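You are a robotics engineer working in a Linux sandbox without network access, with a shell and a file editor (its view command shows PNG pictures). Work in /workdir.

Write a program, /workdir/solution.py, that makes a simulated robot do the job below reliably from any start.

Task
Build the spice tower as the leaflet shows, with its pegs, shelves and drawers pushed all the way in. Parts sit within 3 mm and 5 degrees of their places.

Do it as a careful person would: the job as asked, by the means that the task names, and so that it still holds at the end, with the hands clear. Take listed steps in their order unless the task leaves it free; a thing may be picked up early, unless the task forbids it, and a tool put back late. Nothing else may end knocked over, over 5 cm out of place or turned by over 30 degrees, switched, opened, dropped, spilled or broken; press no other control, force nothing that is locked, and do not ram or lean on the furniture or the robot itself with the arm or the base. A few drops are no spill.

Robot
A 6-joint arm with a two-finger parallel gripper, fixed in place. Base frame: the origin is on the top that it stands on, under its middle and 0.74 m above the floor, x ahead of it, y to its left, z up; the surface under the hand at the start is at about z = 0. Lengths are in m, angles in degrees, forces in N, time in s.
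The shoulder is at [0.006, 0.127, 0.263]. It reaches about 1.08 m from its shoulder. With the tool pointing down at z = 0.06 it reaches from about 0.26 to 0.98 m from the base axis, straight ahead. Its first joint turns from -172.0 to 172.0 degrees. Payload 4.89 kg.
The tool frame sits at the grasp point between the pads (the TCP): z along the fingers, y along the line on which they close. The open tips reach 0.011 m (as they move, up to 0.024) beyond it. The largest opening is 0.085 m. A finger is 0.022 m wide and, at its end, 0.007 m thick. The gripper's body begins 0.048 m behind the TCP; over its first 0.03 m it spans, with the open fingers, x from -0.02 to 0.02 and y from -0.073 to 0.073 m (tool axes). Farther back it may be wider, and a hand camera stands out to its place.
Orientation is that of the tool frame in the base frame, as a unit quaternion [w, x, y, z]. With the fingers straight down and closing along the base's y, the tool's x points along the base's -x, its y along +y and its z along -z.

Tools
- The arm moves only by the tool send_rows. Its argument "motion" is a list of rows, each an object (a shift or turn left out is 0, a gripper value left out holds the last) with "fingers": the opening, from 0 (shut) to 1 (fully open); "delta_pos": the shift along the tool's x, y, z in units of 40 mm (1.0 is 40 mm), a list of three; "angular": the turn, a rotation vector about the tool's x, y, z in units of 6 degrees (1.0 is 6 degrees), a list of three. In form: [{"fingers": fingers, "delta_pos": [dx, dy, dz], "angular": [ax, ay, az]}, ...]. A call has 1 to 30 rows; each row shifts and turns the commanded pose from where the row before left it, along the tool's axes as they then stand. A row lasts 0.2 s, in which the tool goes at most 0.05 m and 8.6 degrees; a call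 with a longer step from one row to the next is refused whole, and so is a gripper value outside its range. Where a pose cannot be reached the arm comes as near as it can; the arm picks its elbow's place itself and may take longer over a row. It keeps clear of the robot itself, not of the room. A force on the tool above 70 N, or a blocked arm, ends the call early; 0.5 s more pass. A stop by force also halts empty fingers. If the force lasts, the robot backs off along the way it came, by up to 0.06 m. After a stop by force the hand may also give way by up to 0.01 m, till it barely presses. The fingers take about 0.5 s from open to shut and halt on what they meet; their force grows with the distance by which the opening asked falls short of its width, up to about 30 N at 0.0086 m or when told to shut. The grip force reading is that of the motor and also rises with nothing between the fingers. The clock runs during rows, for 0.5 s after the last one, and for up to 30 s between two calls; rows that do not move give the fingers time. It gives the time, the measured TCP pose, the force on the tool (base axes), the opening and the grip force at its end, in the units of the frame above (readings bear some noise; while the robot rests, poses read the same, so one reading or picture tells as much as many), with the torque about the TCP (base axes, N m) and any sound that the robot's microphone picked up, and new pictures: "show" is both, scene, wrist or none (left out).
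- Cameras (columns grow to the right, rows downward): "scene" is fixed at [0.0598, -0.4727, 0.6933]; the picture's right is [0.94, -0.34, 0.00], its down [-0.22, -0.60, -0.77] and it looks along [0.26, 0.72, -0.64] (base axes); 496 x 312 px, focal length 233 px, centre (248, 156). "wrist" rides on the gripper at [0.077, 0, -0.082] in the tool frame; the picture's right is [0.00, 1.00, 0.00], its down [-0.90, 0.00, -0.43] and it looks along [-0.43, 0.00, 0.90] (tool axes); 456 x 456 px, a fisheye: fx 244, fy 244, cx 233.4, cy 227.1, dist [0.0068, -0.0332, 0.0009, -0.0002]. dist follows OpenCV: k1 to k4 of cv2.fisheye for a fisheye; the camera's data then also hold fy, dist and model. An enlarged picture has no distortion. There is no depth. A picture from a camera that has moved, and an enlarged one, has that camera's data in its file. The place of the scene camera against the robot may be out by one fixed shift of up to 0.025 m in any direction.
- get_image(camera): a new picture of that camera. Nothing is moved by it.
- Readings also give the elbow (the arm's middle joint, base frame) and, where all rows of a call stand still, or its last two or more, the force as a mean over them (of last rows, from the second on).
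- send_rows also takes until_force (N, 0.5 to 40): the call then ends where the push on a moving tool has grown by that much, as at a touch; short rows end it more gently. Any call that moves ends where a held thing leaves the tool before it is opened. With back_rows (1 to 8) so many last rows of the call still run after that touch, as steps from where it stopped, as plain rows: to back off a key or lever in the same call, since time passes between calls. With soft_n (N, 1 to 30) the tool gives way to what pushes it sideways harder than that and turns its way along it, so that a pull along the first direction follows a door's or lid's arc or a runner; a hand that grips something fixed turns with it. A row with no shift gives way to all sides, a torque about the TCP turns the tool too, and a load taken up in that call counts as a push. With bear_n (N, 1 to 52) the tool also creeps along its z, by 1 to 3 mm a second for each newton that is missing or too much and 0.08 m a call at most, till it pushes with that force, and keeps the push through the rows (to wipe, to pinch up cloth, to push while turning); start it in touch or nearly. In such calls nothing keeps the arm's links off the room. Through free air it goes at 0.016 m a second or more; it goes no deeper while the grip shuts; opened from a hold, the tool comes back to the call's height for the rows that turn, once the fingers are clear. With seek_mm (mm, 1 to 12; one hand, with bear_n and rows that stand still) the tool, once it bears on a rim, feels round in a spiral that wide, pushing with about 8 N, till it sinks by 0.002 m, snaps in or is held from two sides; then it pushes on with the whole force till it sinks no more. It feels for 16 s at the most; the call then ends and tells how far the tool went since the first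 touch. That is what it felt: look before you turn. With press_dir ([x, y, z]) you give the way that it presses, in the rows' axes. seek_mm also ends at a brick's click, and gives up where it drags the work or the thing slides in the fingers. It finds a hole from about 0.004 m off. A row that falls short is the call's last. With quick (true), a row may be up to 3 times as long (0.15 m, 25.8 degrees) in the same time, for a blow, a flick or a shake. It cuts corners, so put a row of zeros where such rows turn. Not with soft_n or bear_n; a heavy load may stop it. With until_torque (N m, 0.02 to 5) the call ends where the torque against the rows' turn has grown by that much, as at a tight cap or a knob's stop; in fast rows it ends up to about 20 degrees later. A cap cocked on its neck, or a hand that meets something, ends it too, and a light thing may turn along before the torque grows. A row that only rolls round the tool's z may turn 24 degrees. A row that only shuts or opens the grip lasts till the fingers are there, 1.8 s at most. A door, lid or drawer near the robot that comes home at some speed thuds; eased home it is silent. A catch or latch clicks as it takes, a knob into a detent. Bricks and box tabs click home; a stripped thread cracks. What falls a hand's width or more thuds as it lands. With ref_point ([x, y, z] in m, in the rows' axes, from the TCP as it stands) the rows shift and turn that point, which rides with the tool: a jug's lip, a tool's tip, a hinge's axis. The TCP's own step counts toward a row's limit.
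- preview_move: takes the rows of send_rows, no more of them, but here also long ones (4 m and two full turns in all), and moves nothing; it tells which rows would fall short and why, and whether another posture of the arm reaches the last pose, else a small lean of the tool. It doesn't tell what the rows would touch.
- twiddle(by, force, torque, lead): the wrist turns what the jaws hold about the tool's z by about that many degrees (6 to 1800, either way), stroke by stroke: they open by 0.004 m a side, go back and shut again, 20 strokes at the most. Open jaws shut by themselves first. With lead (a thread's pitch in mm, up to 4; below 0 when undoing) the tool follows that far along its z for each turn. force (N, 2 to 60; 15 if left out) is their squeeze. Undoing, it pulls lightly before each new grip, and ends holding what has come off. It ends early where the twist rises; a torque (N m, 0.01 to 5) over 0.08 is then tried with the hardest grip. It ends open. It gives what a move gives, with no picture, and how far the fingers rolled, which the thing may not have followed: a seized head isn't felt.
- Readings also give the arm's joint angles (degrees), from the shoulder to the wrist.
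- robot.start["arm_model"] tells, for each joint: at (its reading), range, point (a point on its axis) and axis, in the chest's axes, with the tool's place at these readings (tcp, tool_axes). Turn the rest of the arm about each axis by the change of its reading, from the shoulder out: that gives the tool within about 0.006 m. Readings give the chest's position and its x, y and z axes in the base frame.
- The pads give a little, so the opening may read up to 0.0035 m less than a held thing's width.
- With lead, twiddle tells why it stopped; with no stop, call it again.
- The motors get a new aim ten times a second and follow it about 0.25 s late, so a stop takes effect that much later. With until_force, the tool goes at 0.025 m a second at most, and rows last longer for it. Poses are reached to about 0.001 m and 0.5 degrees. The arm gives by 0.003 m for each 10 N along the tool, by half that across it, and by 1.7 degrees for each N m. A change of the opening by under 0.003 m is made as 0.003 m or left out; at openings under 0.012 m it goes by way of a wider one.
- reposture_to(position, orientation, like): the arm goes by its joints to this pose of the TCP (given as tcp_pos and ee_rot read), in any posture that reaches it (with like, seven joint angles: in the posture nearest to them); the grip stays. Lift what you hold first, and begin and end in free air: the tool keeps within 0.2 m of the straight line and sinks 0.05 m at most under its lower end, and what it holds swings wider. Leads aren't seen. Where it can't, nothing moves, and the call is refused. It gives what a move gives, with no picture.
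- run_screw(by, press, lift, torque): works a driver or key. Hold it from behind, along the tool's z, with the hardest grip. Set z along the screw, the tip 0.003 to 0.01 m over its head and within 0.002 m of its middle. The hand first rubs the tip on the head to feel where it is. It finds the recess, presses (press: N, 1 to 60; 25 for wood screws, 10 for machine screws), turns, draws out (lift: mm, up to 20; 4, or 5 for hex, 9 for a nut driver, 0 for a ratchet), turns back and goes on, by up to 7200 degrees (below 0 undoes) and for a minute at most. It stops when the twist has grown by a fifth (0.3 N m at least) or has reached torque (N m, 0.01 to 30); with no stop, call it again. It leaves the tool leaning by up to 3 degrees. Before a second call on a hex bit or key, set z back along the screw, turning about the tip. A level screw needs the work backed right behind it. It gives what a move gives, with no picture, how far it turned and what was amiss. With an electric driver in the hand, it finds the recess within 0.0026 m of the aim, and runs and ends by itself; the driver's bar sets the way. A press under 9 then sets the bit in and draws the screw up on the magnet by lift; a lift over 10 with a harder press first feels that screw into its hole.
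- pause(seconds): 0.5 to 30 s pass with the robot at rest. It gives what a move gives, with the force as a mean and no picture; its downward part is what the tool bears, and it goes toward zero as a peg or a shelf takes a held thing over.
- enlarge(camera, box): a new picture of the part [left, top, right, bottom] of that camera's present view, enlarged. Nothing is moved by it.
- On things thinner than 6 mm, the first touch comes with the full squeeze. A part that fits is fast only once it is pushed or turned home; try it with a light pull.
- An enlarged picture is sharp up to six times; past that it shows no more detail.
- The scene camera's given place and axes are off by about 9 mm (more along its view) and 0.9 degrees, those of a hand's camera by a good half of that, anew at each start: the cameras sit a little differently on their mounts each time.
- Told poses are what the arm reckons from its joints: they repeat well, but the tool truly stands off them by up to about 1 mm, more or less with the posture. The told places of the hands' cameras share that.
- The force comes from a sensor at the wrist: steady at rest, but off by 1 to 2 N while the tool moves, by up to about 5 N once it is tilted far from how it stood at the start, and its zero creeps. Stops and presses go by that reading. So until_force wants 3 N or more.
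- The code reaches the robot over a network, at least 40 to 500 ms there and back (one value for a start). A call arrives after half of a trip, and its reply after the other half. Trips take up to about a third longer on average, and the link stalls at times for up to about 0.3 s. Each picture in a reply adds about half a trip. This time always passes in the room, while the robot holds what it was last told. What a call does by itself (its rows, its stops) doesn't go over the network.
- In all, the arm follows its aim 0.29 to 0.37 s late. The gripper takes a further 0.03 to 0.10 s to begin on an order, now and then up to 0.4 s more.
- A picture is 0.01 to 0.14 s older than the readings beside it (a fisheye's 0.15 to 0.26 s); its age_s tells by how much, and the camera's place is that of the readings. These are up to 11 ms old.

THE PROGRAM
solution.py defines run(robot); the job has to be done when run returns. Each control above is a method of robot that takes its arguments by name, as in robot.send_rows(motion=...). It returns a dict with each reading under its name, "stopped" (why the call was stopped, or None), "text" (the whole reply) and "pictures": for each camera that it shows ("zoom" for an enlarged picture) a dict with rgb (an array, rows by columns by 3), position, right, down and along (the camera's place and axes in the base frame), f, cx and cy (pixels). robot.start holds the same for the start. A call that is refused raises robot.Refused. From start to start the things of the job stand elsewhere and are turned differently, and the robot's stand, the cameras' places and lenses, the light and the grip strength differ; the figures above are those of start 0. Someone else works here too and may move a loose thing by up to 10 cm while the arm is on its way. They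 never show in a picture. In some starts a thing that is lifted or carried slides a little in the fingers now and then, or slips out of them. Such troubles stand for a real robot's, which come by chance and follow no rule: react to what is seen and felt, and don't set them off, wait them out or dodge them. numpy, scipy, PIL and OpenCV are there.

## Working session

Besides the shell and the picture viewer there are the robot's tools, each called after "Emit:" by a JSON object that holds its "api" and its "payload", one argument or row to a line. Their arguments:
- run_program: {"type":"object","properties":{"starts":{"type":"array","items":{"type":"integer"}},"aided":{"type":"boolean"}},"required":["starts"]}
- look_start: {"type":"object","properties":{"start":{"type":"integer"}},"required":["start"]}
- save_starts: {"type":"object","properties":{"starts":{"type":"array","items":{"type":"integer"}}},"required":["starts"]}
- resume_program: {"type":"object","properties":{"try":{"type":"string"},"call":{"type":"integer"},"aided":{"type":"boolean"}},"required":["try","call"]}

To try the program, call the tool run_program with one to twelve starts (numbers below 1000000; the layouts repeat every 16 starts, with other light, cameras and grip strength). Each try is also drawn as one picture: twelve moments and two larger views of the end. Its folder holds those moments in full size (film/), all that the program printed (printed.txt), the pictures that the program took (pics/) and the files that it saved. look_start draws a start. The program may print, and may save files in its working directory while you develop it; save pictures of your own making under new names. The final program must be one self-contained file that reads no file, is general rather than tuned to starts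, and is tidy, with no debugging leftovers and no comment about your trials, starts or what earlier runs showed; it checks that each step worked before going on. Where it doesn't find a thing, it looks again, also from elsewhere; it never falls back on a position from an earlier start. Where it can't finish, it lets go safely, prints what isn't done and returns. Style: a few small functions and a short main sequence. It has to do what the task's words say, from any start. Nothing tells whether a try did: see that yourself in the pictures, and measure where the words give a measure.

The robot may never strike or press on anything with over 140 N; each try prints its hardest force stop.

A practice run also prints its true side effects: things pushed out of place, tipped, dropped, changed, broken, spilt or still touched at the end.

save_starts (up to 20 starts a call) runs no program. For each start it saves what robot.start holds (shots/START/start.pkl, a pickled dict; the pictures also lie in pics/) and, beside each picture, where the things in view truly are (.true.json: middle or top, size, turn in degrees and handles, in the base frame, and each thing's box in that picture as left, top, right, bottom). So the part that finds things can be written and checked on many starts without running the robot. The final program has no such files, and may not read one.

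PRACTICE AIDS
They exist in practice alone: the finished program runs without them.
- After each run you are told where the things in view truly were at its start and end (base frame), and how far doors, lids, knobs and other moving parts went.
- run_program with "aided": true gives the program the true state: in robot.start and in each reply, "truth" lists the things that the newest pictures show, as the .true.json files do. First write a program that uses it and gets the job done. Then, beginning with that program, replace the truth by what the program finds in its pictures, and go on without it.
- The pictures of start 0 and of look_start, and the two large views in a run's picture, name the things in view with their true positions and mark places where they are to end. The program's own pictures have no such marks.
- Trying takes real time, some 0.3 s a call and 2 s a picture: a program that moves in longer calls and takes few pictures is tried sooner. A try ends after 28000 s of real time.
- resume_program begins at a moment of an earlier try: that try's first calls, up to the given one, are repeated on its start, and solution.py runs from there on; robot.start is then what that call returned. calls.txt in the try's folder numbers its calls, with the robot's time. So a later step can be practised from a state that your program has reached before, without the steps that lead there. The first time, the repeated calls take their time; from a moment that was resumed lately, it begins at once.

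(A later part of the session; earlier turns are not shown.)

Emit:
{"api": "run_program", "payload": {
  "starts": [0,1,2,3,5,8,9,10,14,22,23,27],
  "aided": true
}}

```text
start 0: the program ran to its end; ended at 850 s after 265 calls; force stops 0; side effects: none; picture: runs/020_start0/film.png
truly, at the start (base frame, m): spice tower base middle [0.617, 0.032, 0.013], turned -81.0 degrees; grooved side middle [0.437, -0.114, 0.051], turned 128.0 degrees; locking peg middle [0.616, -0.11, 0.007], turned -63.0 degrees; sliding shelf middle [0.754, 0.189, 0.024], turned 44.0 degrees; grooved side middle [0.469, -0.155, 0.051], turned 128.0 degrees; locking peg middle [0.546, -0.176, 0.017], turned -171.0 degrees; sliding shelf middle [0.834, 0.265, 0.024], turned 44.0 degrees; tower top middle [0.465, -0.281, 0.027], turned -28.0 degrees; green spice drawer middle [0.888, 0.128, 0.032], turned 44.0 degrees; yellow spice drawer middle [0.962, 0.284, 0.029], turned -72.0 degrees; blue spice drawer middle [0.824, 0.068, 0.032], turned 44.0 degrees; spice tower leaflet middle [0.478, 0.22, 0.133], turned 54.0 degrees
truly, at the end (base frame, m): spice tower base middle [0.712, -0.048, 0.013], turned -45.0 degrees; grooved side middle [0.736, -0.071, 0.118], turned -44.0 degrees; locking peg middle [0.616, -0.11, 0.007], turned -63.0 degrees; sliding shelf middle [0.754, 0.189, 0.024], turned 44.0 degrees; grooved side middle [0.689, -0.024, 0.118], turned 136.0 degrees; locking peg middle [0.687, -0.022, 0.209], turned 136.0 degrees; sliding shelf middle [0.834, 0.265, 0.024], turned 44.0 degrees; tower top middle [0.712, -0.047, 0.209], turned 136.0 degrees; green spice drawer middle [0.888, 0.128, 0.032], turned 44.0 degrees; yellow spice drawer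 middle [0.962, 0.284, 0.029], turned -72.0 degrees; blue spice drawer middle [0.824, 0.068, 0.032], turned 44.0 degrees; tower panel board middle [0.494, -0.187, 0.012], turned 38.0 degrees
[244] Setback: the peg cannot be taken the right way.
[248] Setback: the peg cannot be taken the right way.
[252] Setback: the peg cannot be taken the right way.
[256] Setback: the peg cannot be taken the right way.
[260] Setback: the peg cannot be taken the right way.
[264] Setback: the peg cannot be taken the right way.
[264] Not done: peg, shelf, shelf, green drawer, yellow drawer, blue drawer

start 1: the program ran to its end; ended at 1061 s after 268 calls; force stops 0; side effects: none; picture: runs/020_start1/film.png
truly, at the start (base frame, m): spice tower base middle [0.386, -0.52, 0.013], turned -76.0 degrees; grooved side middle [0.338, -0.748, 0.051], turned -177.0 degrees; locking peg middle [0.469, -0.704, 0.017], turned -40.0 degrees; sliding shelf middle [0.357, -0.312, 0.024], turned 92.0 degrees; grooved side middle [0.39, -0.744, 0.051], turned -177.0 degrees; locking peg middle [0.487, -0.637, 0.017], turned 93.0 degrees; sliding shelf middle [0.354, -0.202, 0.024], turned 92.0 degrees; tower top middle [0.53, -0.832, 0.027], turned -31.0 degrees; green spice drawer middle [0.491, -0.252, 0.032], turned 92.0 degrees; yellow spice drawer middle [0.494, -0.1, 0.028], turned 98.0 degrees; blue spice drawer middle [0.494, -0.34, 0.032], turned 92.0 degrees; tower drawer board middle [0.428, -0.254, 0.01], turned 92.0 degrees
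truly, at the end (base frame, m): spice tower base middle [0.449, -0.498, 0.013], turned -19.0 degrees; grooved side middle [0.334, -0.748, 0.051], turned -177.0 degrees; locking peg middle [0.468, -0.704, 0.017], turned -40.0 degrees; sliding shelf middle [0.357, -0.312, 0.024], turned 92.0 degrees; grooved side middle [0.367, -0.756, 0.056], turned -177.0 degrees; locking peg middle [0.487, -0.637, 0.017], turned 93.0 degrees; sliding shelf middle [0.354, -0.202, 0.024], turned 92.0 degrees; tower top middle [0.529, -0.832, 0.027], turned -31.0 degrees; green spice drawer middle [0.491, -0.252, 0.032], turned 92.0 degrees; yellow spice drawer middle [0.494, -0.1, 0.028], turned 98.0 degrees; blue spice drawer middle [0.494, -0.34, 0.032], turned 92.0 degrees; tower drawer board middle [0.428, -0.254, 0.01], turned 92.0 degrees
[112] Setback: the side slipped out of the fingers.
[124] Setback: the side cannot be taken the right way.
[194] Setback: the side is nowhere to be seen.
[255] Setback: the fingers met something on their way to the side.
[259] Setback: the side cannot be taken the right way.
[267] Setback: the side cannot be taken the right way.
[267] Not done: side, side, top, peg, peg, shelf, shelf, green drawer, yellow drawer, blue drawer

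start 2: the program ran to its end; ended at 1946 s after 786 calls; force stops 0; side effects: none; picture: runs/020_start2/film.png
truly, at the start (base frame, m): spice tower base middle [0.467, -0.46, 0.013], turned 164.0 degrees; grooved side middle [0.21, -0.388, 0.051], turned 90.0 degrees; locking peg middle [0.355, -0.42, 0.013], turned -166.0 degrees; sliding shelf middle [0.689, -0.396, 0.024], turned -13.0 degrees; grooved side middle [0.21, -0.44, 0.051], turned 90.0 degrees; locking peg middle [0.305, -0.522, 0.017], turned 67.0 degrees; sliding shelf middle [0.796, -0.421, 0.024], turned -13.0 degrees; tower top middle [0.112, -0.543, 0.027], turned 136.0 degrees; green spice drawer middle [0.712, -0.541, 0.032], turned -13.0 degrees; yellow spice drawer middle [0.856, -0.585, 0.029], turned 25.0 degrees; blue spice drawer middle [0.626, -0.521, 0.032], turned -13.0 degrees; spice tower leaflet middle [0.507, -0.184, 0.133], turned -6.0 degrees; tower drawer board middle [0.726, -0.479, 0.01], turned -13.0 degrees
truly, at the end (base frame, m): spice tower base middle [0.468, -0.459, 0.013], turned -90.0 degrees; grooved side middle [0.468, -0.492, 0.118], turned -90.0 degrees; locking peg middle [0.468, -0.423, 0.209], turned 89.0 degrees; sliding shelf middle [0.463, -0.459, 0.079], turned -90.0 degrees; grooved side middle [0.468, -0.426, 0.118], turned 90.0 degrees; locking peg middle [0.468, -0.496, 0.209], turned -89.0 degrees; sliding shelf middle [0.463, -0.459, 0.137], turned -90.0 degrees; tower top middle [0.469, -0.459, 0.209], turned 90.0 degrees; green spice drawer middle [0.453, -0.458, 0.05], turned -90.0 degrees; yellow spice drawer middle [0.453, -0.46, 0.107], turned -90.0 degrees; blue spice drawer middle [0.453, -0.46, 0.165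], turned -90.0 degrees; spice tower leaflet middle [0.507, -0.184, 0.133], turned -6.0 degrees; tower drawer board middle [0.726, -0.479, 0.01], turned -13.0 degrees
[105] Setback: the base is not where it was.
[519] Setback: the tower is not where it was.
[623] Setback: the shelf is not in its place.
[655] Setback: the shelf is nowhere to be seen.
[687] Setback: the shelf is nowhere to be seen.
[721] Setback: the shelf is nowhere to be seen.
[753] Setback: the shelf is nowhere to be seen.
[785] Setback: the shelf is nowhere to be seen.
[785] Not done: shelf, green drawer, yellow drawer, blue drawer

start 3: the program ran to its end; ended at 693 s after 220 calls; force stops 0; side effects: none; picture: runs/020_start3/film.png
truly, at the start (base frame, m): spice tower base middle [0.457, -0.447, 0.013], turned 106.0 degrees; grooved side middle [0.21, -0.388, 0.051], turned 90.0 degrees; locking peg middle [0.351, -0.454, 0.007], turned -86.0 degrees; sliding shelf middle [0.666, -0.395, 0.024], turned -6.0 degrees; grooved side middle [0.21, -0.44, 0.051], turned 90.0 degrees; locking peg middle [0.321, -0.553, 0.017], turned -46.0 degrees; sliding shelf middle [0.775, -0.405, 0.024], turned -6.0 degrees; tower top middle [0.136, -0.585, 0.027], turned 29.0 degrees; green spice drawer middle [0.707, -0.535, 0.032], turned -6.0 degrees; yellow spice drawer middle [0.856, -0.589, 0.028], turned -29.0 degrees; blue spice drawer middle [0.62, -0.527, 0.032], turned -6.0 degrees; spice tower leaflet middle [0.465, -0.181, 0.133], turned 5.0 degrees
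truly, at the end (base frame, m): spice tower base middle [0.457, -0.447, 0.013], turned 106.0 degrees; grooved side middle [0.448, -0.416, 0.118], turned 106.0 degrees; locking peg middle [0.351, -0.454, 0.007], turned -86.0 degrees; sliding shelf middle [0.666, -0.395, 0.024], turned -6.0 degrees; grooved side middle [0.466, -0.479, 0.118], turned -74.0 degrees; locking peg middle [0.467, -0.481, 0.209], turned -74.0 degrees; sliding shelf middle [0.775, -0.405, 0.024], turned -6.0 degrees; tower top middle [0.457, -0.447, 0.209], turned 106.0 degrees; green spice drawer middle [0.707, -0.535, 0.032], turned -6.0 degrees; yellow spice drawer middle [0.856, -0.589, 0.028], turned -29.0 degrees; blue spice drawer middle [0.62, -0.527, 0.032], turned -6.0 degrees; tower panel board middle [0.21, -0.48, 0.012], turned 0.0 degrees; spice tower leaflet middle [0.465, -0.181, 0.133], turned 5.0 degrees
[199] Setback: the peg cannot be taken the right way.
[203] Setback: the peg cannot be taken the right way.
[207] Setback: the peg cannot be taken the right way.
[211] Setback: the peg cannot be taken the right way.
[215] Setback: the peg cannot be taken the right way.
[219] Setback: the peg cannot be taken the right way.
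[219] Not done: peg, shelf, shelf, green drawer, yellow drawer, blue drawer

start 5: the program ran to its end; ended at 950 s after 415 calls; force stops 0; side effects: none; picture: runs/020_start5/film.png
truly, at the start (base frame, m): spice tower base middle [0.415, -0.34, 0.013], turned -5.0 degrees; grooved side middle [0.143, -0.324, 0.051], turned 96.0 degrees; locking peg middle [0.213, -0.413, 0.017], turned -101.0 degrees; sliding shelf middle [0.596, -0.336, 0.024], turned -1.0 degrees; grooved side middle [0.149, -0.376, 0.051], turned 96.0 degrees; locking peg middle [0.207, -0.508, 0.017], turned -83.0 degrees; sliding shelf middle [0.706, -0.338, 0.024], turned -1.0 degrees; tower top middle [0.111, -0.481, 0.027], turned 6.0 degrees; green spice drawer middle [0.648, -0.473, 0.032], turned -1.0 degrees; yellow spice drawer middle [0.777, -0.505, 0.031], turned -25.0 degrees; blue spice drawer middle [0.56, -0.471, 0.032], turned -1.0 degrees; spice tower leaflet middle [0.404, -0.126, 0.133], turned 2.0 degrees; tower drawer board middle [0.65, -0.41, 0.01], turned -1.0 degrees
truly, at the end (base frame, m): spice tower base middle [0.414, -0.449, 0.013], turned -106.0 degrees; grooved side middle [0.405, -0.481, 0.118], turned -106.0 degrees; locking peg middle [0.424, -0.413, 0.209], turned 76.0 degrees; sliding shelf middle [0.596, -0.336, 0.024], turned -1.0 degrees; grooved side middle [0.423, -0.417, 0.118], turned 74.0 degrees; locking peg middle [0.206, -0.501, 0.017], turned -81.0 degrees; sliding shelf middle [0.706, -0.338, 0.024], turned -1.0 degrees; tower top middle [0.414, -0.449, 0.209], turned 75.0 degrees; green spice drawer middle [0.648, -0.473, 0.032], turned -1.0 degrees; yellow spice drawer middle [0.777, -0.505, 0.031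], turned -25.0 degrees; blue spice drawer middle [0.56, -0.471, 0.032], turned -1.0 degrees; spice tower leaflet middle [0.407, -0.126, 0.133], turned 1.0 degrees
[298] Setback: the tower is not where it was.
[307] Setback: the peg is not where it was.
[323] Setback: the tower is not where it was.
[343] Setback: the tower is not where it was.
[363] Setback: the tower is not where it was.
[383] Setback: the tower is not where it was.
[383] Not done: peg, shelf, shelf, green drawer, yellow drawer, blue drawer

start 8: the program ran to its end; ended at 1894 s after 551 calls; force stops 0; side effects: none; picture: runs/020_start8/film.png
truly, at the start (base frame, m): spice tower base middle [0.36, -0.477, 0.013], turned -173.0 degrees; grooved side middle [0.11, -0.388, 0.051], turned 90.0 degrees; locking peg middle [0.225, -0.534, 0.017], turned 107.0 degrees; sliding shelf middle [0.546, -0.376, 0.024], turned 2.0 degrees; grooved side middle [0.11, -0.44, 0.051], turned 90.0 degrees; locking peg middle [0.263, -0.483, 0.007], turned -162.0 degrees; sliding shelf middle [0.656, -0.372, 0.024], turned 2.0 degrees; tower top middle [0.06, -0.54, 0.027], turned 0.0 degrees; green spice drawer middle [0.607, -0.51, 0.032], turned 2.0 degrees; yellow spice drawer middle [0.744, -0.524, 0.03], turned -2.0 degrees; blue spice drawer middle [0.519, -0.513, 0.032], turned 2.0 degrees; spice tower leaflet middle [0.379, -0.171, 0.133], turned -6.0 degrees
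truly, at the end (base frame, m): spice tower base middle [0.358, -0.484, 0.013], turned -86.0 degrees; grooved side middle [0.36, -0.517, 0.118], turned -86.0 degrees; locking peg middle [0.082, -0.204, 0.007], turned -139.0 degrees; sliding shelf middle [0.546, -0.376, 0.024], turned 2.0 degrees; grooved side middle [0.356, -0.451, 0.118], turned 94.0 degrees; locking peg middle [0.183, -0.537, 0.015], turned 90.0 degrees; sliding shelf middle [0.656, -0.372, 0.024], turned 2.0 degrees; tower top middle [0.358, -0.484, 0.209], turned -87.0 degrees; green spice drawer middle [0.607, -0.51, 0.032], turned 2.0 degrees; yellow spice drawer middle [0.744, -0.524, 0.03], turned -2.0 degrees; blue spice drawer middle [0.519, -0.513, 0.032], turned 2.0 degrees; spice tower leaflet middle [0.379, -0.174, 0.133], turned -6.0 degrees
[113] Setback: the base slipped out of the fingers.
[289] Setback: the peg is not in its place.
[337] Setback: the peg is nowhere to be seen.
[386] Setback: the peg is nowhere to be seen.
[430] Setback: the peg is nowhere to be seen.
[482] Setback: the peg is nowhere to be seen.
[526] Setback: the peg is nowhere to be seen.
[526] Not done: peg, peg, shelf, shelf, green drawer, yellow drawer, blue drawer

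start 9: the program ran to its end; ended at 2208 s after 836 calls; force stops 0; side effects: none; picture: runs/020_start9/film.png
truly, at the start (base frame, m): spice tower base middle [0.386, -0.461, 0.013], turned 81.0 degrees; grooved side middle [0.388, -0.69, 0.051], turned 180.0 degrees; locking peg middle [0.509, -0.535, 0.007], turned -54.0 degrees; sliding shelf middle [0.384, -0.26, 0.024], turned 92.0 degrees; grooved side middle [0.44, -0.69, 0.051], turned 180.0 degrees; locking peg middle [0.515, -0.626, 0.017], turned -128.0 degrees; sliding shelf middle [0.38, -0.15, 0.024], turned 92.0 degrees; tower top middle [0.54, -0.74, 0.027], turned 90.0 degrees; green spice drawer middle [0.518, -0.2, 0.032], turned 92.0 degrees; yellow spice drawer middle [0.499, -0.017, 0.024], turned -88.0 degrees; blue spice drawer middle [0.521, -0.288, 0.032], turned 92.0 degrees; tower drawer board middle [0.455, -0.203, 0.01], turned 92.0 degrees
truly, at the end (base frame, m): spice tower base middle [0.489, -0.446, 0.013], turned 2.0 degrees; grooved side middle [0.522, -0.445, 0.118], turned 2.0 degrees; locking peg middle [0.538, -0.666, 0.015], turned -90.0 degrees; sliding shelf middle [0.384, -0.26, 0.024], turned 92.0 degrees; grooved side middle [0.456, -0.447, 0.118], turned -178.0 degrees; locking peg middle [0.453, -0.447, 0.209], turned -178.0 degrees; sliding shelf middle [0.38, -0.15, 0.024], turned 92.0 degrees; tower top middle [0.489, -0.446, 0.209], turned -178.0 degrees; green spice drawer middle [0.518, -0.2, 0.032], turned 92.0 degrees; yellow spice drawer middle [0.499, -0.017, 0.024], turned -88.0 degrees; blue spice drawer middle [0.521, -0.288, 0.032], turned 92.0 degrees; tower panel board middle [0.48, -0.69, 0.012], turned 90.0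 degrees
[87] Setback: the base slipped out of the fingers.
[106] Setback: the base slipped out of the fingers.
[357] Setback: the peg slipped out of the fingers.
[415] Setback: the peg slipped out of the fingers.
[520] Setback: the peg cannot be taken the right way.
[625] Setback: the peg cannot be taken the right way.
[730] Setback: the peg cannot be taken the right way.
[835] Setback: the peg cannot be taken the right way.
[835] Not done: peg, shelf, shelf, green drawer, yellow drawer, blue drawer

start 10: the program ran to its end; ended at 1080 s after 420 calls; force stops 0; side effects: none; picture: runs/020_start10/film.png
truly, at the start (base frame, m): spice tower base middle [0.439, -0.489, 0.013], turned -24.0 degrees; grooved side middle [0.328, -0.743, 0.051], turned -178.0 degrees; locking peg middle [0.468, -0.61, 0.016], turned 93.0 degrees; sliding shelf middle [0.357, -0.295, 0.024], turned 90.0 degrees; grooved side middle [0.38, -0.741, 0.051], turned -178.0 degrees; locking peg middle [0.503, -0.66, 0.017], turned 92.0 degrees; sliding shelf middle [0.357, -0.185, 0.024], turned 90.0 degrees; tower top middle [0.479, -0.773, 0.027], turned 6.0 degrees; green spice drawer middle [0.493, -0.24, 0.032], turned 90.0 degrees; yellow spice drawer middle [0.545, -0.07, 0.028], turned 31.0 degrees; blue spice drawer middle [0.493, -0.328, 0.032], turned 90.0 degrees; spice tower leaflet middle [0.134, -0.515, 0.133], turned 104.0 degrees
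truly, at the end (base frame, m): spice tower base middle [0.444, -0.491, 0.013], turned -1.0 degrees; grooved side middle [0.477, -0.492, 0.118], turned -1.0 degrees; locking peg middle [0.48, -0.492, 0.209], turned -1.0 degrees; sliding shelf middle [0.354, -0.295, 0.024], turned 88.0 degrees; grooved side middle [0.411, -0.491, 0.118], turned 179.0 degrees; locking peg middle [0.408, -0.491, 0.209], turned 179.0 degrees; sliding shelf middle [0.357, -0.185, 0.024], turned 90.0 degrees; tower top middle [0.444, -0.492, 0.209], turned 179.0 degrees; green spice drawer middle [0.493, -0.24, 0.032], turned 90.0 degrees; yellow spice drawer middle [0.545, -0.07, 0.028], turned 31.0 degrees; blue spice drawer middle [0.493, -0.328, 0.032], turned 90.0 degrees; tower drawer board middle [0.43, -0.24, 0.01], turned 90.0 degrees
[294] Setback: the tower is not where it was.
[316] Setback: the tower is not where it was.
[338] Setback: the tower is not where it was.
[363] Setback: the tower is not where it was.
[388] Setback: the tower is not where it was.
[410] Setback: the tower is not where it was.
[410] Not done: shelf, shelf, green drawer, yellow drawer, blue drawer

start 14: the program ran to its end; ended at 2102 s after 774 calls; force stops 0; side effects: none; picture: runs/020_start14/film.png
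truly, at the start (base frame, m): spice tower base middle [0.421, -0.412, 0.013], turned 63.0 degrees; grooved side middle [0.16, -0.388, 0.051], turned 90.0 degrees; locking peg middle [0.296, -0.57, 0.009], turned 80.0 degrees; sliding shelf middle [0.633, -0.377, 0.024], turned -6.0 degrees; grooved side middle [0.16, -0.44, 0.051], turned 90.0 degrees; locking peg middle [0.237, -0.565, 0.017], turned 0.0 degrees; sliding shelf middle [0.742, -0.389, 0.024], turned -6.0 degrees; tower top middle [0.064, -0.55, 0.027], turned 85.0 degrees; green spice drawer middle [0.673, -0.518, 0.032], turned -6.0 degrees; yellow spice drawer middle [0.785, -0.536, 0.032], turned -97.0 degrees; blue spice drawer middle [0.586, -0.509, 0.032], turned -6.0 degrees; spice tower leaflet middle [0.424, -0.182, 0.133], turned -6.0 degrees
truly, at the end (base frame, m): spice tower base middle [0.42, -0.48, 0.013], turned -109.0 degrees; grooved side middle [0.409, -0.511, 0.118], turned -109.0 degrees; locking peg middle [0.296, -0.57, 0.009], turned 80.0 degrees; sliding shelf middle [0.633, -0.377, 0.024], turned -6.0 degrees; grooved side middle [0.431, -0.448, 0.118], turned 71.0 degrees; locking peg middle [0.185, -0.538, 0.015], turned 180.0 degrees; sliding shelf middle [0.742, -0.389, 0.024], turned -6.0 degrees; tower top middle [0.42, -0.479, 0.209], turned 71.0 degrees; green spice drawer middle [0.673, -0.518, 0.032], turned -6.0 degrees; yellow spice drawer middle [0.785, -0.536, 0.032], turned -97.0 degrees; blue spice drawer middle [0.586, -0.509, 0.032], turned -6.0 degrees; spice tower leaflet middle [0.429, -0.187, 0.133], turned -6.0 degrees
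[113] Setback: the base slipped out of the fingers.
[216] Setback: the peg slipped out of the fingers.
[329] Setback: the peg cannot be taken the right way.
[434] Setback: the peg cannot be taken the right way.
[539] Setback: the peg cannot be taken the right way.
[644] Setback: the peg cannot be taken the right way.
[749] Setback: the peg cannot be taken the right way.
[749] Not done: peg, peg, shelf, shelf, green drawer, yellow drawer, blue drawer

start 22: the program ran to its end; ended at 914 s after 378 calls; force stops 0; side effects: none; picture: runs/020_start22/film.png
truly, at the start (base frame, m): spice tower base middle [0.431, -0.446, 0.013], turned -132.0 degrees; grooved side middle [0.204, -0.378, 0.051], turned 88.0 degrees; locking peg middle [0.288, -0.477, 0.017], turned -14.0 degrees; sliding shelf middle [0.655, -0.407, 0.024], turned 0.0 degrees; grooved side middle [0.203, -0.43, 0.051], turned 88.0 degrees; locking peg middle [0.326, -0.562, 0.017], turned 159.0 degrees; sliding shelf middle [0.765, -0.407, 0.024], turned 0.0 degrees; tower top middle [0.16, -0.565, 0.027], turned -36.0 degrees; green spice drawer middle [0.71, -0.543, 0.032], turned 0.0 degrees; yellow spice drawer middle [0.879, -0.487, 0.024], turned 179.0 degrees; blue spice drawer middle [0.622, -0.543, 0.032], turned 0.0 degrees; spice tower leaflet middle [0.444, -0.176, 0.133], turned 7.0 degrees; tower panel board middle [0.202, -0.47, 0.012], turned -2.0 degrees
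truly, at the end (base frame, m): spice tower base middle [0.456, -0.494, 0.013], turned -91.0 degrees; grooved side middle [0.455, -0.527, 0.118], turned -91.0 degrees; locking peg middle [0.456, -0.458, 0.209], turned 89.0 degrees; sliding shelf middle [0.655, -0.405, 0.024], turned 0.0 degrees; grooved side middle [0.456, -0.462, 0.118], turned 89.0 degrees; locking peg middle [0.455, -0.53, 0.209], turned -91.0 degrees; sliding shelf middle [0.765, -0.407, 0.024], turned 0.0 degrees; tower top middle [0.455, -0.494, 0.209], turned 89.0 degrees; green spice drawer middle [0.71, -0.543, 0.032], turned 0.0 degrees; yellow spice drawer middle [0.879, -0.487, 0.024], turned 179.0 degrees; blue spice drawer middle [0.622, -0.543, 0.032], turned 0.0 degrees; tower drawer board middle [0.71, -0.48, 0.01], turned 0.0 degrees
[269] Setback: the tower is not where it was.
[289] Setback: the tower is not where it was.
[309] Setback: the tower is not where it was.
[329] Setback: the tower is not where it was.
[349] Setback: the tower is not where it was.
[369] Setback: the tower is not where it was.
[369] Not done: shelf, shelf, green drawer, yellow drawer, blue drawer

start 23: the program ran to its end; ended at 993 s after 425 calls; force stops 0; side effects: none; picture: runs/020_start23/film.png
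truly, at the start (base frame, m): spice tower base middle [0.449, -0.404, 0.013], turned 167.0 degrees; grooved side middle [0.205, -0.374, 0.051], turned 86.0 degrees; locking peg middle [0.249, -0.488, 0.017], turned 16.0 degrees; sliding shelf middle [0.678, -0.382, 0.024], turned -8.0 degrees; grooved side middle [0.201, -0.426, 0.051], turned 86.0 degrees; locking peg middle [0.23, -0.568, 0.017], turned 77.0 degrees; sliding shelf middle [0.787, -0.398, 0.024], turned -8.0 degrees; tower top middle [0.136, -0.548, 0.027], turned 172.0 degrees; green spice drawer middle [0.713, -0.524, 0.032], turned -8.0 degrees; yellow spice drawer middle [0.801, -0.589, 0.032], turned 157.0 degrees; blue spice drawer middle [0.626, -0.512, 0.032], turned -8.0 degrees; spice tower leaflet middle [0.464, -0.184, 0.133], turned -8.0 degrees
truly, at the end (base frame, m): spice tower base middle [0.46, -0.484, 0.013], turned -89.0 degrees; grooved side middle [0.46, -0.516, 0.118], turned -89.0 degrees; locking peg middle [0.459, -0.446, 0.209], turned 91.0 degrees; sliding shelf middle [0.679, -0.382, 0.024], turned -9.0 degrees; grooved side middle [0.459, -0.45, 0.118], turned 91.0 degrees; locking peg middle [0.46, -0.519, 0.209], turned -89.0 degrees; sliding shelf middle [0.787, -0.398, 0.024], turned -8.0 degrees; tower top middle [0.459, -0.483, 0.209], turned 91.0 degrees; green spice drawer middle [0.713, -0.524, 0.032], turned -8.0 degrees; yellow spice drawer middle [0.801, -0.589, 0.032], turned 157.0 degrees; blue spice drawer middle [0.626, -0.512, 0.032], turned -8.0 degrees; spice tower leaflet middle [0.467, -0.187, 0.133], turned -8.0 degrees
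[293] Setback: the tower is not where it was.
[313] Setback: the tower is not where it was.
[333] Setback: the tower is not where it was.
[353] Setback: the tower is not where it was.
[373] Setback: the tower is not where it was.
[393] Setback: the tower is not where it was.
[393] Not done: shelf, shelf, green drawer, yellow drawer, blue drawer

start 27: the program ran to its end; ended at 1026 s after 437 calls; force stops 0; side effects: none; picture: runs/020_start27/film.png
truly, at the start (base frame, m): spice tower base middle [0.375, -0.437, 0.013], turned -158.0 degrees; grooved side middle [0.104, -0.327, 0.051], turned 89.0 degrees; locking peg middle [0.214, -0.46, 0.017], turned -62.0 degrees; sliding shelf middle [0.587, -0.307, 0.024], turned -10.0 degrees; grooved side middle [0.103, -0.379, 0.051], turned 89.0 degrees; locking peg middle [0.144, -0.454, 0.017], turned -31.0 degrees; sliding shelf middle [0.696, -0.327, 0.024], turned -10.0 degrees; tower top middle [0.028, -0.49, 0.027], turned 32.0 degrees; green spice drawer middle [0.617, -0.451, 0.032], turned -10.0 degrees; yellow spice drawer middle [0.753, -0.482, 0.03], turned 96.0 degrees; blue spice drawer middle [0.53, -0.435, 0.032], turned -10.0 degrees; tower drawer board middle [0.628, -0.389, 0.01], turned -10.0 degrees; spice tower leaflet middle [0.383, -0.125, 0.133], turned 2.0 degrees
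truly, at the end (base frame, m): spice tower base middle [0.366, -0.423, 0.013], turned -86.0 degrees; grooved side middle [0.368, -0.456, 0.118], turned -86.0 degrees; locking peg middle [0.364, -0.386, 0.209], turned 93.0 degrees; sliding shelf middle [0.588, -0.306, 0.024], turned -11.0 degrees; grooved side middle [0.364, -0.39, 0.118], turned 94.0 degrees; locking peg middle [0.368, -0.459, 0.209], turned -86.0 degrees; sliding shelf middle [0.696, -0.327, 0.024], turned -10.0 degrees; tower top middle [0.366, -0.423, 0.209], turned 94.0 degrees; green spice drawer middle [0.617, -0.451, 0.032], turned -10.0 degrees; yellow spice drawer middle [0.753, -0.483, 0.03], turned 96.0 degrees; blue spice drawer middle [0.53, -0.435, 0.032], turned -10.0 degrees; spice tower leaflet middle [0.383, -0.126, 0.133], turned 1.0 degrees
[304] Setback: the tower is not where it was.
[324] Setback: the tower is not where it was.
[344] Setback: the tower is not where it was.
[364] Setback: the tower is not where it was.
[384] Setback: the tower is not where it was.
[404] Setback: the tower is not where it was.
[404] Not done: shelf, shelf, green drawer, yellow drawer, blue drawer
```

```bash
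cd /workdir; cat src/e_vision.py; cat dev/sum.py dev/show.py
```

```text
# ---------------------------------------------------------------- seeing

BINS = 12    # edge directions that are told apart
RANDOM = np.random.default_rng(0)
TINTS = {    # middles and half widths of lightness, warmth and redness, all from the logs of the colours
    'white': ((5.35, 0.09, -0.03), (0.65, 0.11, 0.06)), 'pale': ((5.1, 0.37, -0.085), (0.7, 0.13, 0.06)),
    'brown': ((4.7, 0.53, 0.01), (0.8, 0.24, 0.075)), 'black': ((4.1, 0.22, 0.03), (0.75, 0.18, 0.12)),
    'blue': ((5.0, -0.2, -0.05), (0.9, 0.25, 0.09)), 'green': ((5.0, 0.1, -0.42), (0.9, 0.2, 0.23)),
    'yellow': ((5.1, 0.6, -0.4), (1.0, 0.24, 0.22))}
LIGHTS = [(0.62, -0.09), (1, -0.1), (1, -0.01), (1, 0.08)]    # gain and cast of the warmth: glaring, cool, plain, warm
MOUNT_SIGMAS = np.array([4, 4, 9, 0.5, 0.5, 0.5])       # how far the camera may sit off, in its own axes
SWIVEL_SIGMAS = np.array([0.4, 0.3, 0.4, 0.5, 0.5, 0.5])  # what is left of that about the TCP once the pads are seen
ARM_SIGMAS = np.array([0.7, 0.7, 0.7, 0.12, 0.12, 0.12])


def hues(tones):
    return tones @ np.float32([[1 / 3, 1, 1], [1 / 3, 0, -2], [1 / 3, -1, 1]])


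def tinted(tones, tint):
    """How well the tones go with the tint under each of the lights, from -1 to 1."""
    middle, widths = np.float32(TINTS[tint])
    seen, lit = hues(tones), [middle * (1, gain, 1) + (0.4 * (1 - gain), cast, 0.2 * cast) for gain, cast in LIGHTS]
    return np.array([3.5 - 3 * norm((seen - np.float32(hue)) / widths, axis=-1) for hue in lit]).clip(-1, 1)


def edge_strengths(tones):
    """For each direction of the normal, how sharp a straight edge runs through each pixel (0 to 1)."""
    gx, gy = (cv2.Sobel(tones, -1, *order, scale=1 / 8) for order in ((1, 0), (0, 1)))
    v, u = np.mgrid[-4:5, -4:5]
    maps = []
    for angle in np.arange(BINS) * np.pi / BINS:
        c, s = float(np.cos(angle)), float(np.sin(angle))
        line = np.exp(-2 * (u * c + v * s) ** 2 - (v * c - u * s) ** 2 / 10)
        slope = cv2.filter2D(gx * c + gy * s, -1, line / line.sum())
        slope = np.sqrt(cv2.transform(slope * slope, np.ones((1, 3))))
        maps.append((slope - cv2.GaussianBlur(slope, (0, 0), 3)).clip(0))
    maps = np.array(maps)
    maps = (maps - 0.6 * np.roll(maps, BINS // 2, 0) - 0.3 * maps.max(0)).clip(0)
    return maps / (maps + 0.012)


def votes(strengths, slack):
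    """How much more of an edge there is within the slack of each pixel than all around."""
    disc = cv2.getStructuringElement(cv2.MORPH_ELLIPSE, (2 * slack + 1,) * 2)
    spread = (cv2.blur(cv2.dilate(strength, disc), (slack | 1,) * 2) for strength in strengths)
    return np.array([image - cv2.blur(image, (8 * slack + 9,) * 2) for image in spread])


def direction_bins(ways):
    return np.round(np.arctan2(ways[..., 0], -ways[..., 1]) * BINS / np.pi).astype(int) % BINS


def sample(image, pixels):
    pixels = (pixels - 0.5).astype(np.float32)
    return cv2.remap(image, pixels[..., 0], pixels[..., 1], cv2.INTER_LINEAR, borderMode=cv2.BORDER_REPLICATE)


@dataclass
class Camera:
    lens: np.ndarray      # its pose in the tool frame
    sigmas: np.ndarray    # how far it may still be off in one picture


class Picture:
    """A picture of the wrist camera, with the pose and opening of the hand that took it."""

    def __init__(self, data, camera, tool, width):
        self.focal, self.centre, self.dist = data['f'], np.array([data['cx'], data['cy']]), data.get('dist')
        self.camera, self.tool, self.width = camera, tool, width
        self.hand = [(hand_shape(round(width), False), tool)]
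        self.tones = cv2.GaussianBlur(np.log(data['rgb'].astype(np.float32) + 30), (0, 0), 0.7)
        self.cache = {}

    @property
    def pose(self):
        return self.tool @ self.camera.lens

    @property
    def eye(self):
        return self.pose[:3, 3]

    def votes(self, slack):
        if slack not in self.cache:
            self.cache[slack] = votes(self.votes(0), slack) if slack else edge_strengths(self.tones)
        return self.cache[slack]

    def colours(self, points):
        return sample(self.tones, self.pixels(points)[None])[0]

    def pixels(self, points):
        local = apply(inv(self.pose), points)
        if self.dist is None:
            return self.centre + self.focal * local[..., :2] / local[..., 2:].clip(1)
        angle = np.arctan2(norm(local[..., :2], axis=-1, keepdims=True), local[..., 2:]).clip(max=1.5)
        return self.centre + self.focal * unit(local[..., :2]) * angle * np.polyval([*self.dist[::-1], 1], angle ** 2)

    def shows(self, points, others=()):
        """Which points are in the frame and not behind the hand or the other (shape, pose) pairs."""
        pixels = self.pixels(points)
        seen = ((pixels > 4) & (pixels < np.subtract(self.tones.shape[1::-1], 4))).all(1)
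        if self.dist is not None:
            seen &= norm(pixels - self.centre, axis=1) < self.focal
        for shape, pose in (*self.hand, *others):
            seen[seen] = ~shape.hides(apply(inv(pose), points[seen]), apply(inv(pose), self.eye), 0.5)
        return seen

    def shows_of(self, shape, pose, points, others=()):
        """Which of these points of a shape, given in its own axes, can be seen."""
        seen = self.shows(apply(pose, points), others)
        seen[seen] = ~shape.hides(points[seen], apply(inv(pose), self.eye), -0.1)
        return seen


class Outline:
    """The edges of a shape that a picture should show, and how they move with its pose."""

    def __init__(self, shape, pose, picture, others):
        seen = picture.shows_of(shape, pose, shape.points, others)
        points = shape.points[seen]
        self.picture, self.pixels = picture, picture.pixels(apply(pose, points))
        self.rates = np.stack([(picture.pixels(apply(pose @ step(change), points)) - self.pixels) * 100
                               for change in np.eye(6) / 100], axis=-1)
        ways = np.einsum('nij,nj->ni', self.rates[..., :3], shape.ways[seen])
        self.scale = picture.focal / norm(apply(pose, shape.middle) - picture.eye)
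        self.weights = (norm(ways, axis=1) / self.scale).clip(max=1)
        self.normals, self.bins = unit(ways)[:, ::-1] * [-1, 1], direction_bins(ways)
        self.across = np.einsum('ni,nij->nj', self.normals, self.rates)
        self.crosswise = self.weights * ((self.bins - np.bincount(self.bins, self.weights, BINS).argmax() + 1) % BINS > 2)
        self.shares = self.weights / (self.weights.sum() + 3) + self.crosswise / (self.crosswise.sum() + 3)

    def votes(self, changes, slack, some=slice(None)):
        """The picture's votes for some of the edge points after each of the pose changes."""
        maps = self.picture.votes(slack)
        u, v = (self.pixels[some, :, None] + self.rates[some] @ np.transpose(changes)).transpose(1, 0, 2)
        return maps[self.bins[some, None], v.clip(0, maps.shape[1] - 1).astype(int), u.clip(0, maps.shape[2] - 1).astype(int)]

    def offsets(self, reach):
        """How far from each edge point the picture has an edge, and how trusty that is."""
        steps = np.arange(-reach - 2, reach + 3)
        line = self.pixels[:, None] + steps[:, None] * self.normals[:, None]
        along = self.normals[:, None, ::-1] * [1, -1]
        profile = np.mean([sample(self.picture.tones, line + side * along) for side in (-2, 0, 2)], axis=0)
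        slope = norm(profile[:, 2:] - profile[:, :-2], axis=-1) / 2
        before, here, after = slope[:, :-2], slope[:, 1:-1], slope[:, 2:]
        merit = (here >= np.maximum(before, after)) * here / (here + 0.08) * np.exp(-(steps[2:-2] / reach) ** 2)
        best = np.arange(len(merit)), merit.argmax(1)
        fine = (before - after)[best] / (2 * (before - 2 * here + after)[best].clip(max=-1e-6))
        sharp = (merit[best] > 0) * here[best] ** 2 / (here[best] ** 2 + 0.04 ** 2)
        return steps[2:-2][best[1]] + fine.clip(-0.5, 0.5), sharp * self.weights / (1 + self.scale) ** 2


def doubt_about(frame, *sigmas):
    """The covariance of a pose that is unsure by the six sigmas along and about a frame's axes."""
    ways = np.kron(np.eye(2), frame[:3, :3])
    ways[:3, 3:] = np.radians(np.cross(frame[:3, 3], frame[:3, :3].T).T)
    return ways @ np.diag(np.square(sigmas)) @ ways.T


@dataclass
class Match:
    pose: np.ndarray
    doubt: np.ndarray    # the covariance of a change of the pose, in its own axes
    support: float = 0   # how well the pictures bear out its edges, the crosswise ones too; about 0 to 0.6
    seen: float = 0      # the share of all its edges that was in view


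def best_guess(outlines, doubt):
    """The likeliest change of pose, by trying many at random around the best ones so far."""
    pool, spread, weight = np.zeros((1, 6)), doubt, inv(doubt)
    some = slice(None, None, 1 + sum(len(outline.pixels) for outline in outlines) // 300)
    for _ in range(4):
        changes = np.vstack([pool, pool[RANDOM.integers(len(pool), size=1500)]
                             + RANDOM.multivariate_normal(np.zeros(6), spread, 1500, method='eigh')])
        merits = 0
        for outline in outlines:
            scatter = np.sqrt(np.einsum('ni,ij,nj->n', outline.across, spread, outline.across).mean())
            merits += outline.shares[some] @ outline.votes(changes, 2 ** int(np.log2(scatter / 2.5).clip(0, 3)), some)
        merits /= sum(outline.shares[some].sum() for outline in outlines)
        pool = changes[np.argsort(0.004 * ((changes @ weight) * changes).sum(1) - merits)[:40]]
        spread = spread * 0.2
    return pool[0]


def fit(shape, guess, doubt, pictures, others=()):
    """Fits the shape's edges to the pictures, starting from a guess with that covariance."""
    change, known = np.zeros(6), inv(doubt)
    for reach in (0, 4, 3, 2):
        outlines = [Outline(shape, guess @ step(change), picture, others) for picture in pictures]
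        outlines = [outline for outline in outlines if len(outline.pixels) >= 12]
        if not outlines:
            return Match(guess, doubt)
        if not reach:
            change = best_guess(outlines, doubt)
            continue
        (offsets, trust), move = np.hstack([outline.offsets(reach) for outline in outlines]), np.zeros(6)
        across = np.vstack([outline.across for outline in outlines])
        for _ in range(4):
            weights = trust / (1 + (3 * (offsets - across @ move) / reach) ** 2)
            known = inv(doubt) + across.T * weights @ across
            move = np.linalg.solve(known, across.T @ (weights * offsets) - inv(doubt) @ change)
        change = change + move
    found = np.hstack([outline.votes([move], 1 + (outline.scale > 2.5))[:, 0] for outline in outlines])
    weights = np.hstack([(outline.weights, outline.crosswise) for outline in outlines])
    return Match(guess @ step(change), inv(known), (weights @ found / (weights.sum(1) + 3)).min(),
                 len(found) / len(shape.points) / len(pictures))


def fit_plainest(shape, guess, doubts, pictures, others=()):
    """Fits with each of the ever wider covariances; a wider one has to fit clearly better to win."""
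    matches = [fit(shape, guess, doubt, pictures, others) for doubt in doubts]
    return matches[np.argmax([match.support - 0.03 * np.sqrt(rank) for rank, match in enumerate(matches)])]


def paint_support(kind, pose, pictures, others=()):
    """How well the colours go with the thing at this pose, from -1 to 1."""
    means = []
    for tint, points in kind.paint.items():
        seen = np.hstack([picture.shows_of(kind.shape, pose, points, others) for picture in pictures])
        tones = np.vstack([picture.colours(apply(pose, points)) for picture in pictures])
        means.append(tinted(tones, tint) @ seen / (seen.sum() + 0.5))
    return np.min(means, axis=0).max()


def overhead(pictures, corner, cells, cell, height, tints, others):
    """Edge votes, and the fit of each tint, on a level grid, as means over the pictures that show a cell."""
    v, u = np.mgrid[:cells, :cells]
    points = np.dstack([corner[0] + u * cell, corner[1] + v * cell, np.full(u.shape, height)])
    total, count, coarse = 0, 0, points[2::5, 2::5]
    for picture in pictures:
        shown = cv2.resize(np.float32(picture.shows(coarse.reshape(-1, 3), others).reshape(coarse.shape[:2])), u.shape)
        blur = 0.4 * cell * picture.focal / norm(points[cells // 2, cells // 2] - picture.eye)
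        tones = sample(cv2.GaussianBlur(picture.tones, (0, 0), blur), picture.pixels(points))
        total += shown * np.vstack([votes(edge_strengths(tones), 1), *[tinted(tones, tint) for tint in tints]])
        count += shown
    return np.split(np.int16(200 * total / count.clip(1)), BINS + len(LIGHTS) * np.arange(len(tints)))


def off_the_table(pictures, corner, cells, cell):
    """Which cells of a level grid are neither pale nor white, nor amid such ground."""
    v, u = np.mgrid[-80:cells * cell + 80:5, -80:cells * cell + 80:5]
    points = np.c_[corner[0] + u.ravel(), corner[1] + v.ravel(), np.zeros(u.size)]
    light = np.any([picture.shows(points) & (tinted(sample(picture.tones, picture.pixels(points).reshape(*u.shape, 2)), tint).max(0) > 0).ravel()
                    for picture in pictures for tint in ('pale', 'white')], axis=0)
    table = cv2.morphologyEx(cv2.medianBlur(np.uint8(light.reshape(u.shape)), 5), cv2.MORPH_CLOSE,
                             cv2.getStructuringElement(cv2.MORPH_ELLIPSE, (31, 31)))
    return cv2.resize(table[16:-16, 16:-16], (cells, cells)) == 0


def scan(kind, lie, pictures, centre, reach, others):
    """The poses near the centre at which a thing, lying so, best explains what is seen from above, the best first."""
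    shape, up = kind.shape, lie[2, :3]
    cell = min(shape.radius / 20, 2.5 if shape.radius < 150 else 6)
    cells, rim, corner = int(2 * reach / cell), int(1.15 * shape.radius / cell) + 2, np.array(centre[:2]) - reach

    def uppermost(points):
        return ~shape.hides(points + 0.5 * up, 1e5 * up, 0.1)

    edges = np.flatnonzero((abs(shape.ways @ up) < 0.3) & uppermost(shape.points))
    edges = edges[::1 + len(edges) // 120]
    groups = [apply(lie, shape.points[edges])] + [apply(lie, points[uppermost(points)]) for points in kind.paint.values()]
    top = groups[0][:, 2].max()

    @lru_cache(maxsize=None)
    def maps(level):
        return overhead(pictures, corner - rim * cell, cells + 2 * rim, cell, top - 3 * cell * level, kind.paint, others)

    def mean(group, yaw, layers):
        total = 0
        for (u, v, z), layer in zip(apply(turn(z=yaw), groups[group]) / cell, layers):
            u, v = round(u) + rim, round(v) + rim
            total += maps(round((top / cell - z) / 3))[group][layer, v:v + cells, u:u + cells]
        return total / np.float32(200 * len(groups[group]))

    scores = np.zeros((72, cells, cells), np.float32)
    for k in range(72):
        paints = [mean(group, 5 * k, itertools.repeat(slice(None))) for group in range(1, len(groups))]
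        scores[k] = mean(0, 5 * k, direction_bins(shape.ways[edges] @ (turn(z=5 * k) @ lie)[:3, :3].T))
        scores[k] += 0.4 * np.min(paints, axis=0).max(0).clip(max=0.7)
    scores[:, off_the_table(pictures, corner, cells, cell)] = -1
    for _ in range(16):
        k, v, u = np.unravel_index(scores.argmax(), scores.shape)
        yield shift(*corner + cell * np.array([u, v])) @ turn(z=5 * k) @ lie
        scores[np.arange(k - 5, k + 6) % 72, max(v - 8, 0):v + 9, max(u - 8, 0):u + 9] = -1


def lying(shape, lie, height):
    """The pose of a shape that is turned so and rests at that height, its middle over the origin."""
    return shape.set_on(shift(*-apply(lie, shape.middle)) @ lie, height)


def scenery(things):
    """The (shape, pose) pairs of those things that may stand in the way of a look."""
    return [(thing.kind.shape, thing.pose) for thing in things if thing.name not in BOARDS]


def doubt_at_rest(shape, pose, *sigmas):
    """The covariance of a pose that is unsure along and about the base frame's axes through the shape's middle."""
    return doubt_about(inv(pose) @ shift(*apply(pose, shape.middle)), *sigmas)


def recognise(kind, pictures, centre, reach, things):
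    """Ratings and poses, the best first, of what looks like this kind and is none of the known things."""
    shape, small = kind.shape, kind.shape.radius < 150
    others = scenery(things)
    tall = [other for other in others if other[0].radius > 150]
    rivals = others if small else [(thing.kind.shape, thing.pose) for thing in things]

    def rated(guess, odds, sigmas):
        match = fit(shape, guess, doubt_at_rest(shape, guess, *sigmas), pictures, others)
        return match.support + 0.25 * min(paint_support(kind, match.pose, pictures, others), 0.3) + odds, match.pose, odds

    level = []
    for rank, lie in enumerate(kind.lies):
        fresh = (pose for pose in scan(kind, lying(shape, lie, np.mean(kind.floors)), pictures, centre, reach, tall)
                 if not any(encloses(*rival, apply(pose, shape.middle)) for rival in rivals))
        level += [rated(guess, -0.005 * rank, (3, 3, 5, 0.5, 0.5, 3) if small else (6, 6, 1, 0.2, 0.2, 3))
                  for guess in itertools.islice(fresh, 2 + 5 // (1 + rank))]
    matches = sorted(level, key=lambda match: -match[0])
    for _, pose, odds in matches[:4] + level[:2] if small else []:
        floor = min(kind.floors, key=lambda height: abs(height - shape.foot(pose)))
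        matches += [rated(shape.set_on(pose, floor - 0.4), odds + 0.02, (1, 1, 0.3, 0.5, 0.5, 1)),
                    rated(pose, odds - 0.03, (4, 4, 4, 6, 6, 4)), rated(pose, odds - 0.04, (4, 4, 4, 15, 15, 6))]
    return [match[:2] for match in sorted(matches, key=lambda match: -match[0])]


def encloses(shape, pose, point):
    local = apply(inv(pose), point)
    return ((local > shape.low - 2) & (local < shape.high + 2)).all()


def calibrate_on_pads(camera, pictures):
    """Finds where the camera sits from the finger pads in its pictures."""
    for picture, share in zip(map(copy, pictures), (1, 0.4, 0.2)):
        picture.hand = []
        match = fit(pad_shape(picture.width), picture.tool, doubt_about(camera.lens, *share * MOUNT_SIGMAS), [picture])
        camera.lens = inv(match.pose) @ picture.tool @ camera.lens


def calibrate_on_base(camera, pictures, base):
    """Finds how the camera is turned from pictures of the base. Gives the base's pose and the worst misfit."""
    start, base_sigmas = camera.lens, np.array([6, 6, 1, 0.1, 0.1, 3])
    for share in (1, 0.5, 0.25):
        views, flat = [], levelled(base)
        for picture in pictures:
            doubt = doubt_about(inv(flat) @ picture.tool, *ARM_SIGMAS + share * SWIVEL_SIGMAS) + np.diag((share * base_sigmas) ** 2)
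            match = fit(BASE.shape, flat, doubt, [picture])
            weight = np.linalg.cholesky(inv(match.doubt + doubt_about(inv(flat) @ picture.tool, *0.6 * ARM_SIGMAS))).T
            views.append((picture.tool, inv(picture.tool @ camera.lens) @ match.pose, weight))

        def misfits(x):
            return np.concatenate([weight @ between(tool @ step(x[:6]) @ start @ seen, flat @ step(x[6:]))
                                   for tool, seen, weight in views] + [x / np.r_[SWIVEL_SIGMAS, base_sigmas]])

        result = least_squares(misfits, np.zeros(12), loss='soft_l1')
        camera.lens, base = step(result.x[:6]) @ start, flat @ step(result.x[6:])
    camera.sigmas = ARM_SIGMAS
    return base, abs(result.fun).max()
"sum.py NNN [start...] : anomalies of the runs"
exec(open('/workdir/dev/lib.py').read())
import re
np.set_printoptions(precision=1,suppress=True,linewidth=200)
MID={'side':[0,0,91.5],'top':[0,0,19],'peg':[0,0,9],'shelf':[0,0,0]}
def verdict(R):
    last={}
    for e in R.L[-14:]:
        for t in e['truth'] or []:
            n=NAMES.get(t['name']); c=np.array(t['centre'])*1000
            last[n]=[u for u in last.get(n,[]) if norm(np.array(u['centre'])*1000-c)>25]+[t]
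    if 'base' not in last: return 'no truth'
    b=last['base'][-1]; Bp=shift(*np.array(b['centre'][:2])*1000)@turn(z=b['yaw']); out=[]
    for n,k,pl in PLAN:
        want=apply(pl,MID.get(n,[0,-1,23]))
        d=min((apply(inv(Bp),np.array(t['centre'])*1000)-want for t in last.get(n,[])),key=norm,default=np.full(3,99.))
        out.append(f'{n[:2]}{norm(d):.1f}' if norm(d)<2.3 else f'{n.upper()}{d.round(1)}')
    return ' '.join(out)
v='-v' in sys.argv; args=[a for a in sys.argv[1:] if a!='-v']
for d in sorted(glob.glob(f'/workdir/runs/{args[0]}_start*'),key=lambda d:int(d.split('start')[1])):
    if args[1:] and d.split('start')[1] not in args[1:]: continue
    lines=open(d+'/log.txt').read().split('\n'); out=[]; ctx=''; low={}
    for l in lines:
        m=re.match(r'\[(\d+) p(-?\d+) t(\d+)\]\s+(\S+)(.*)',l)
        if not m:
            if l.strip(): out.append(l[:150])
            continue
        k,rest=m[4],m[5]; bad=False
        if k in('insert','push_home','lay_down','take'): ctx=k
        e=re.search(r'err\[(.*?)\]',rest); err=norm(np.array(e[1].split(),float)) if e else 0
        f=re.search(r'\[(.*?)\]',rest); sup=max([float(x) for x in re.findall(r'-?[\d.]+',f[1])],default=0) if f and k in('confirm','hold','tower','inspect') else 99
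        if k in('##','stop','logfail'): bad=True
        elif k=='spot': bad='True' not in rest or err>4.5
        elif k=='discover': low['d'+rest.split()[0][:2]]=re.search(r'\[(.*?)\]',rest)[1]; bad=err>12
        elif k=='calib': bad=float(rest.split()[1])>2.5 or err>3
        elif k in('confirm','hold','tower','inspect'):
            bad=err>(4.2 if v else 5) or sup<24; low[k[:4]]=min(low.get(k[:4],99),int(sup))
        elif k=='ease' and ctx=='insert':
            Fs=[norm(np.array(x.split(),float)) for x in re.findall(r'\[(.*?)\]',rest.split('F')[1])]
            bad=max(Fs,default=0)>2 or float(rest.split()[0].replace('EXC','9'))>2; rest=rest.split('off')[0]+str(np.array(Fs))
        if bad: out.append(f'  [{m[1]} p{m[2]}] {k}'+re.sub(r'\s+',' ',rest)[:125])
    print('==',d.split('/')[-1],lines[-2][:40],'regrips',sum(' lay_down' in l for l in lines),'pushes',sum(' push_home' in l for l in lines),' '.join(f'{k}{x}' for k,x in low.items())); print('  ',verdict(Run(d.split('/')[-1])))
    n=60 if v else 9
    print('\n'.join(out[:n])+(f'\n  ... {len(out)-n} more' if len(out)>n else ''))
"show.py run i j k... : pictures with the believed things drawn in"
exec(open('/workdir/dev/lib.py').read())
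R=Run(sys.argv[1]); ims=[]
for i in map(int,sys.argv[2:]):
    p=R.pic(i); e=R.L[i]; T=R.things(min(i+1,len(R.L)-1)); n=R.L[min(i+1,len(R.L)-1)]
    it=[(t.kind.shape,t.pose) for t in T if not t.lost and t.name not in ('stand',*BOARDS) and not (t.name==e['load'])]
    if e['load']: it.append((KINDS[e['load']].shape,e['T']@(n['hold'] if n['load'] else e['hold'])))
    im=overlay(p,it); cv2.putText(im,f"{i} {e['tag']}",(4,14),0,.5,(255,0,255),1); ims.append(im)
tile(ims,min(4,len(ims)))
```

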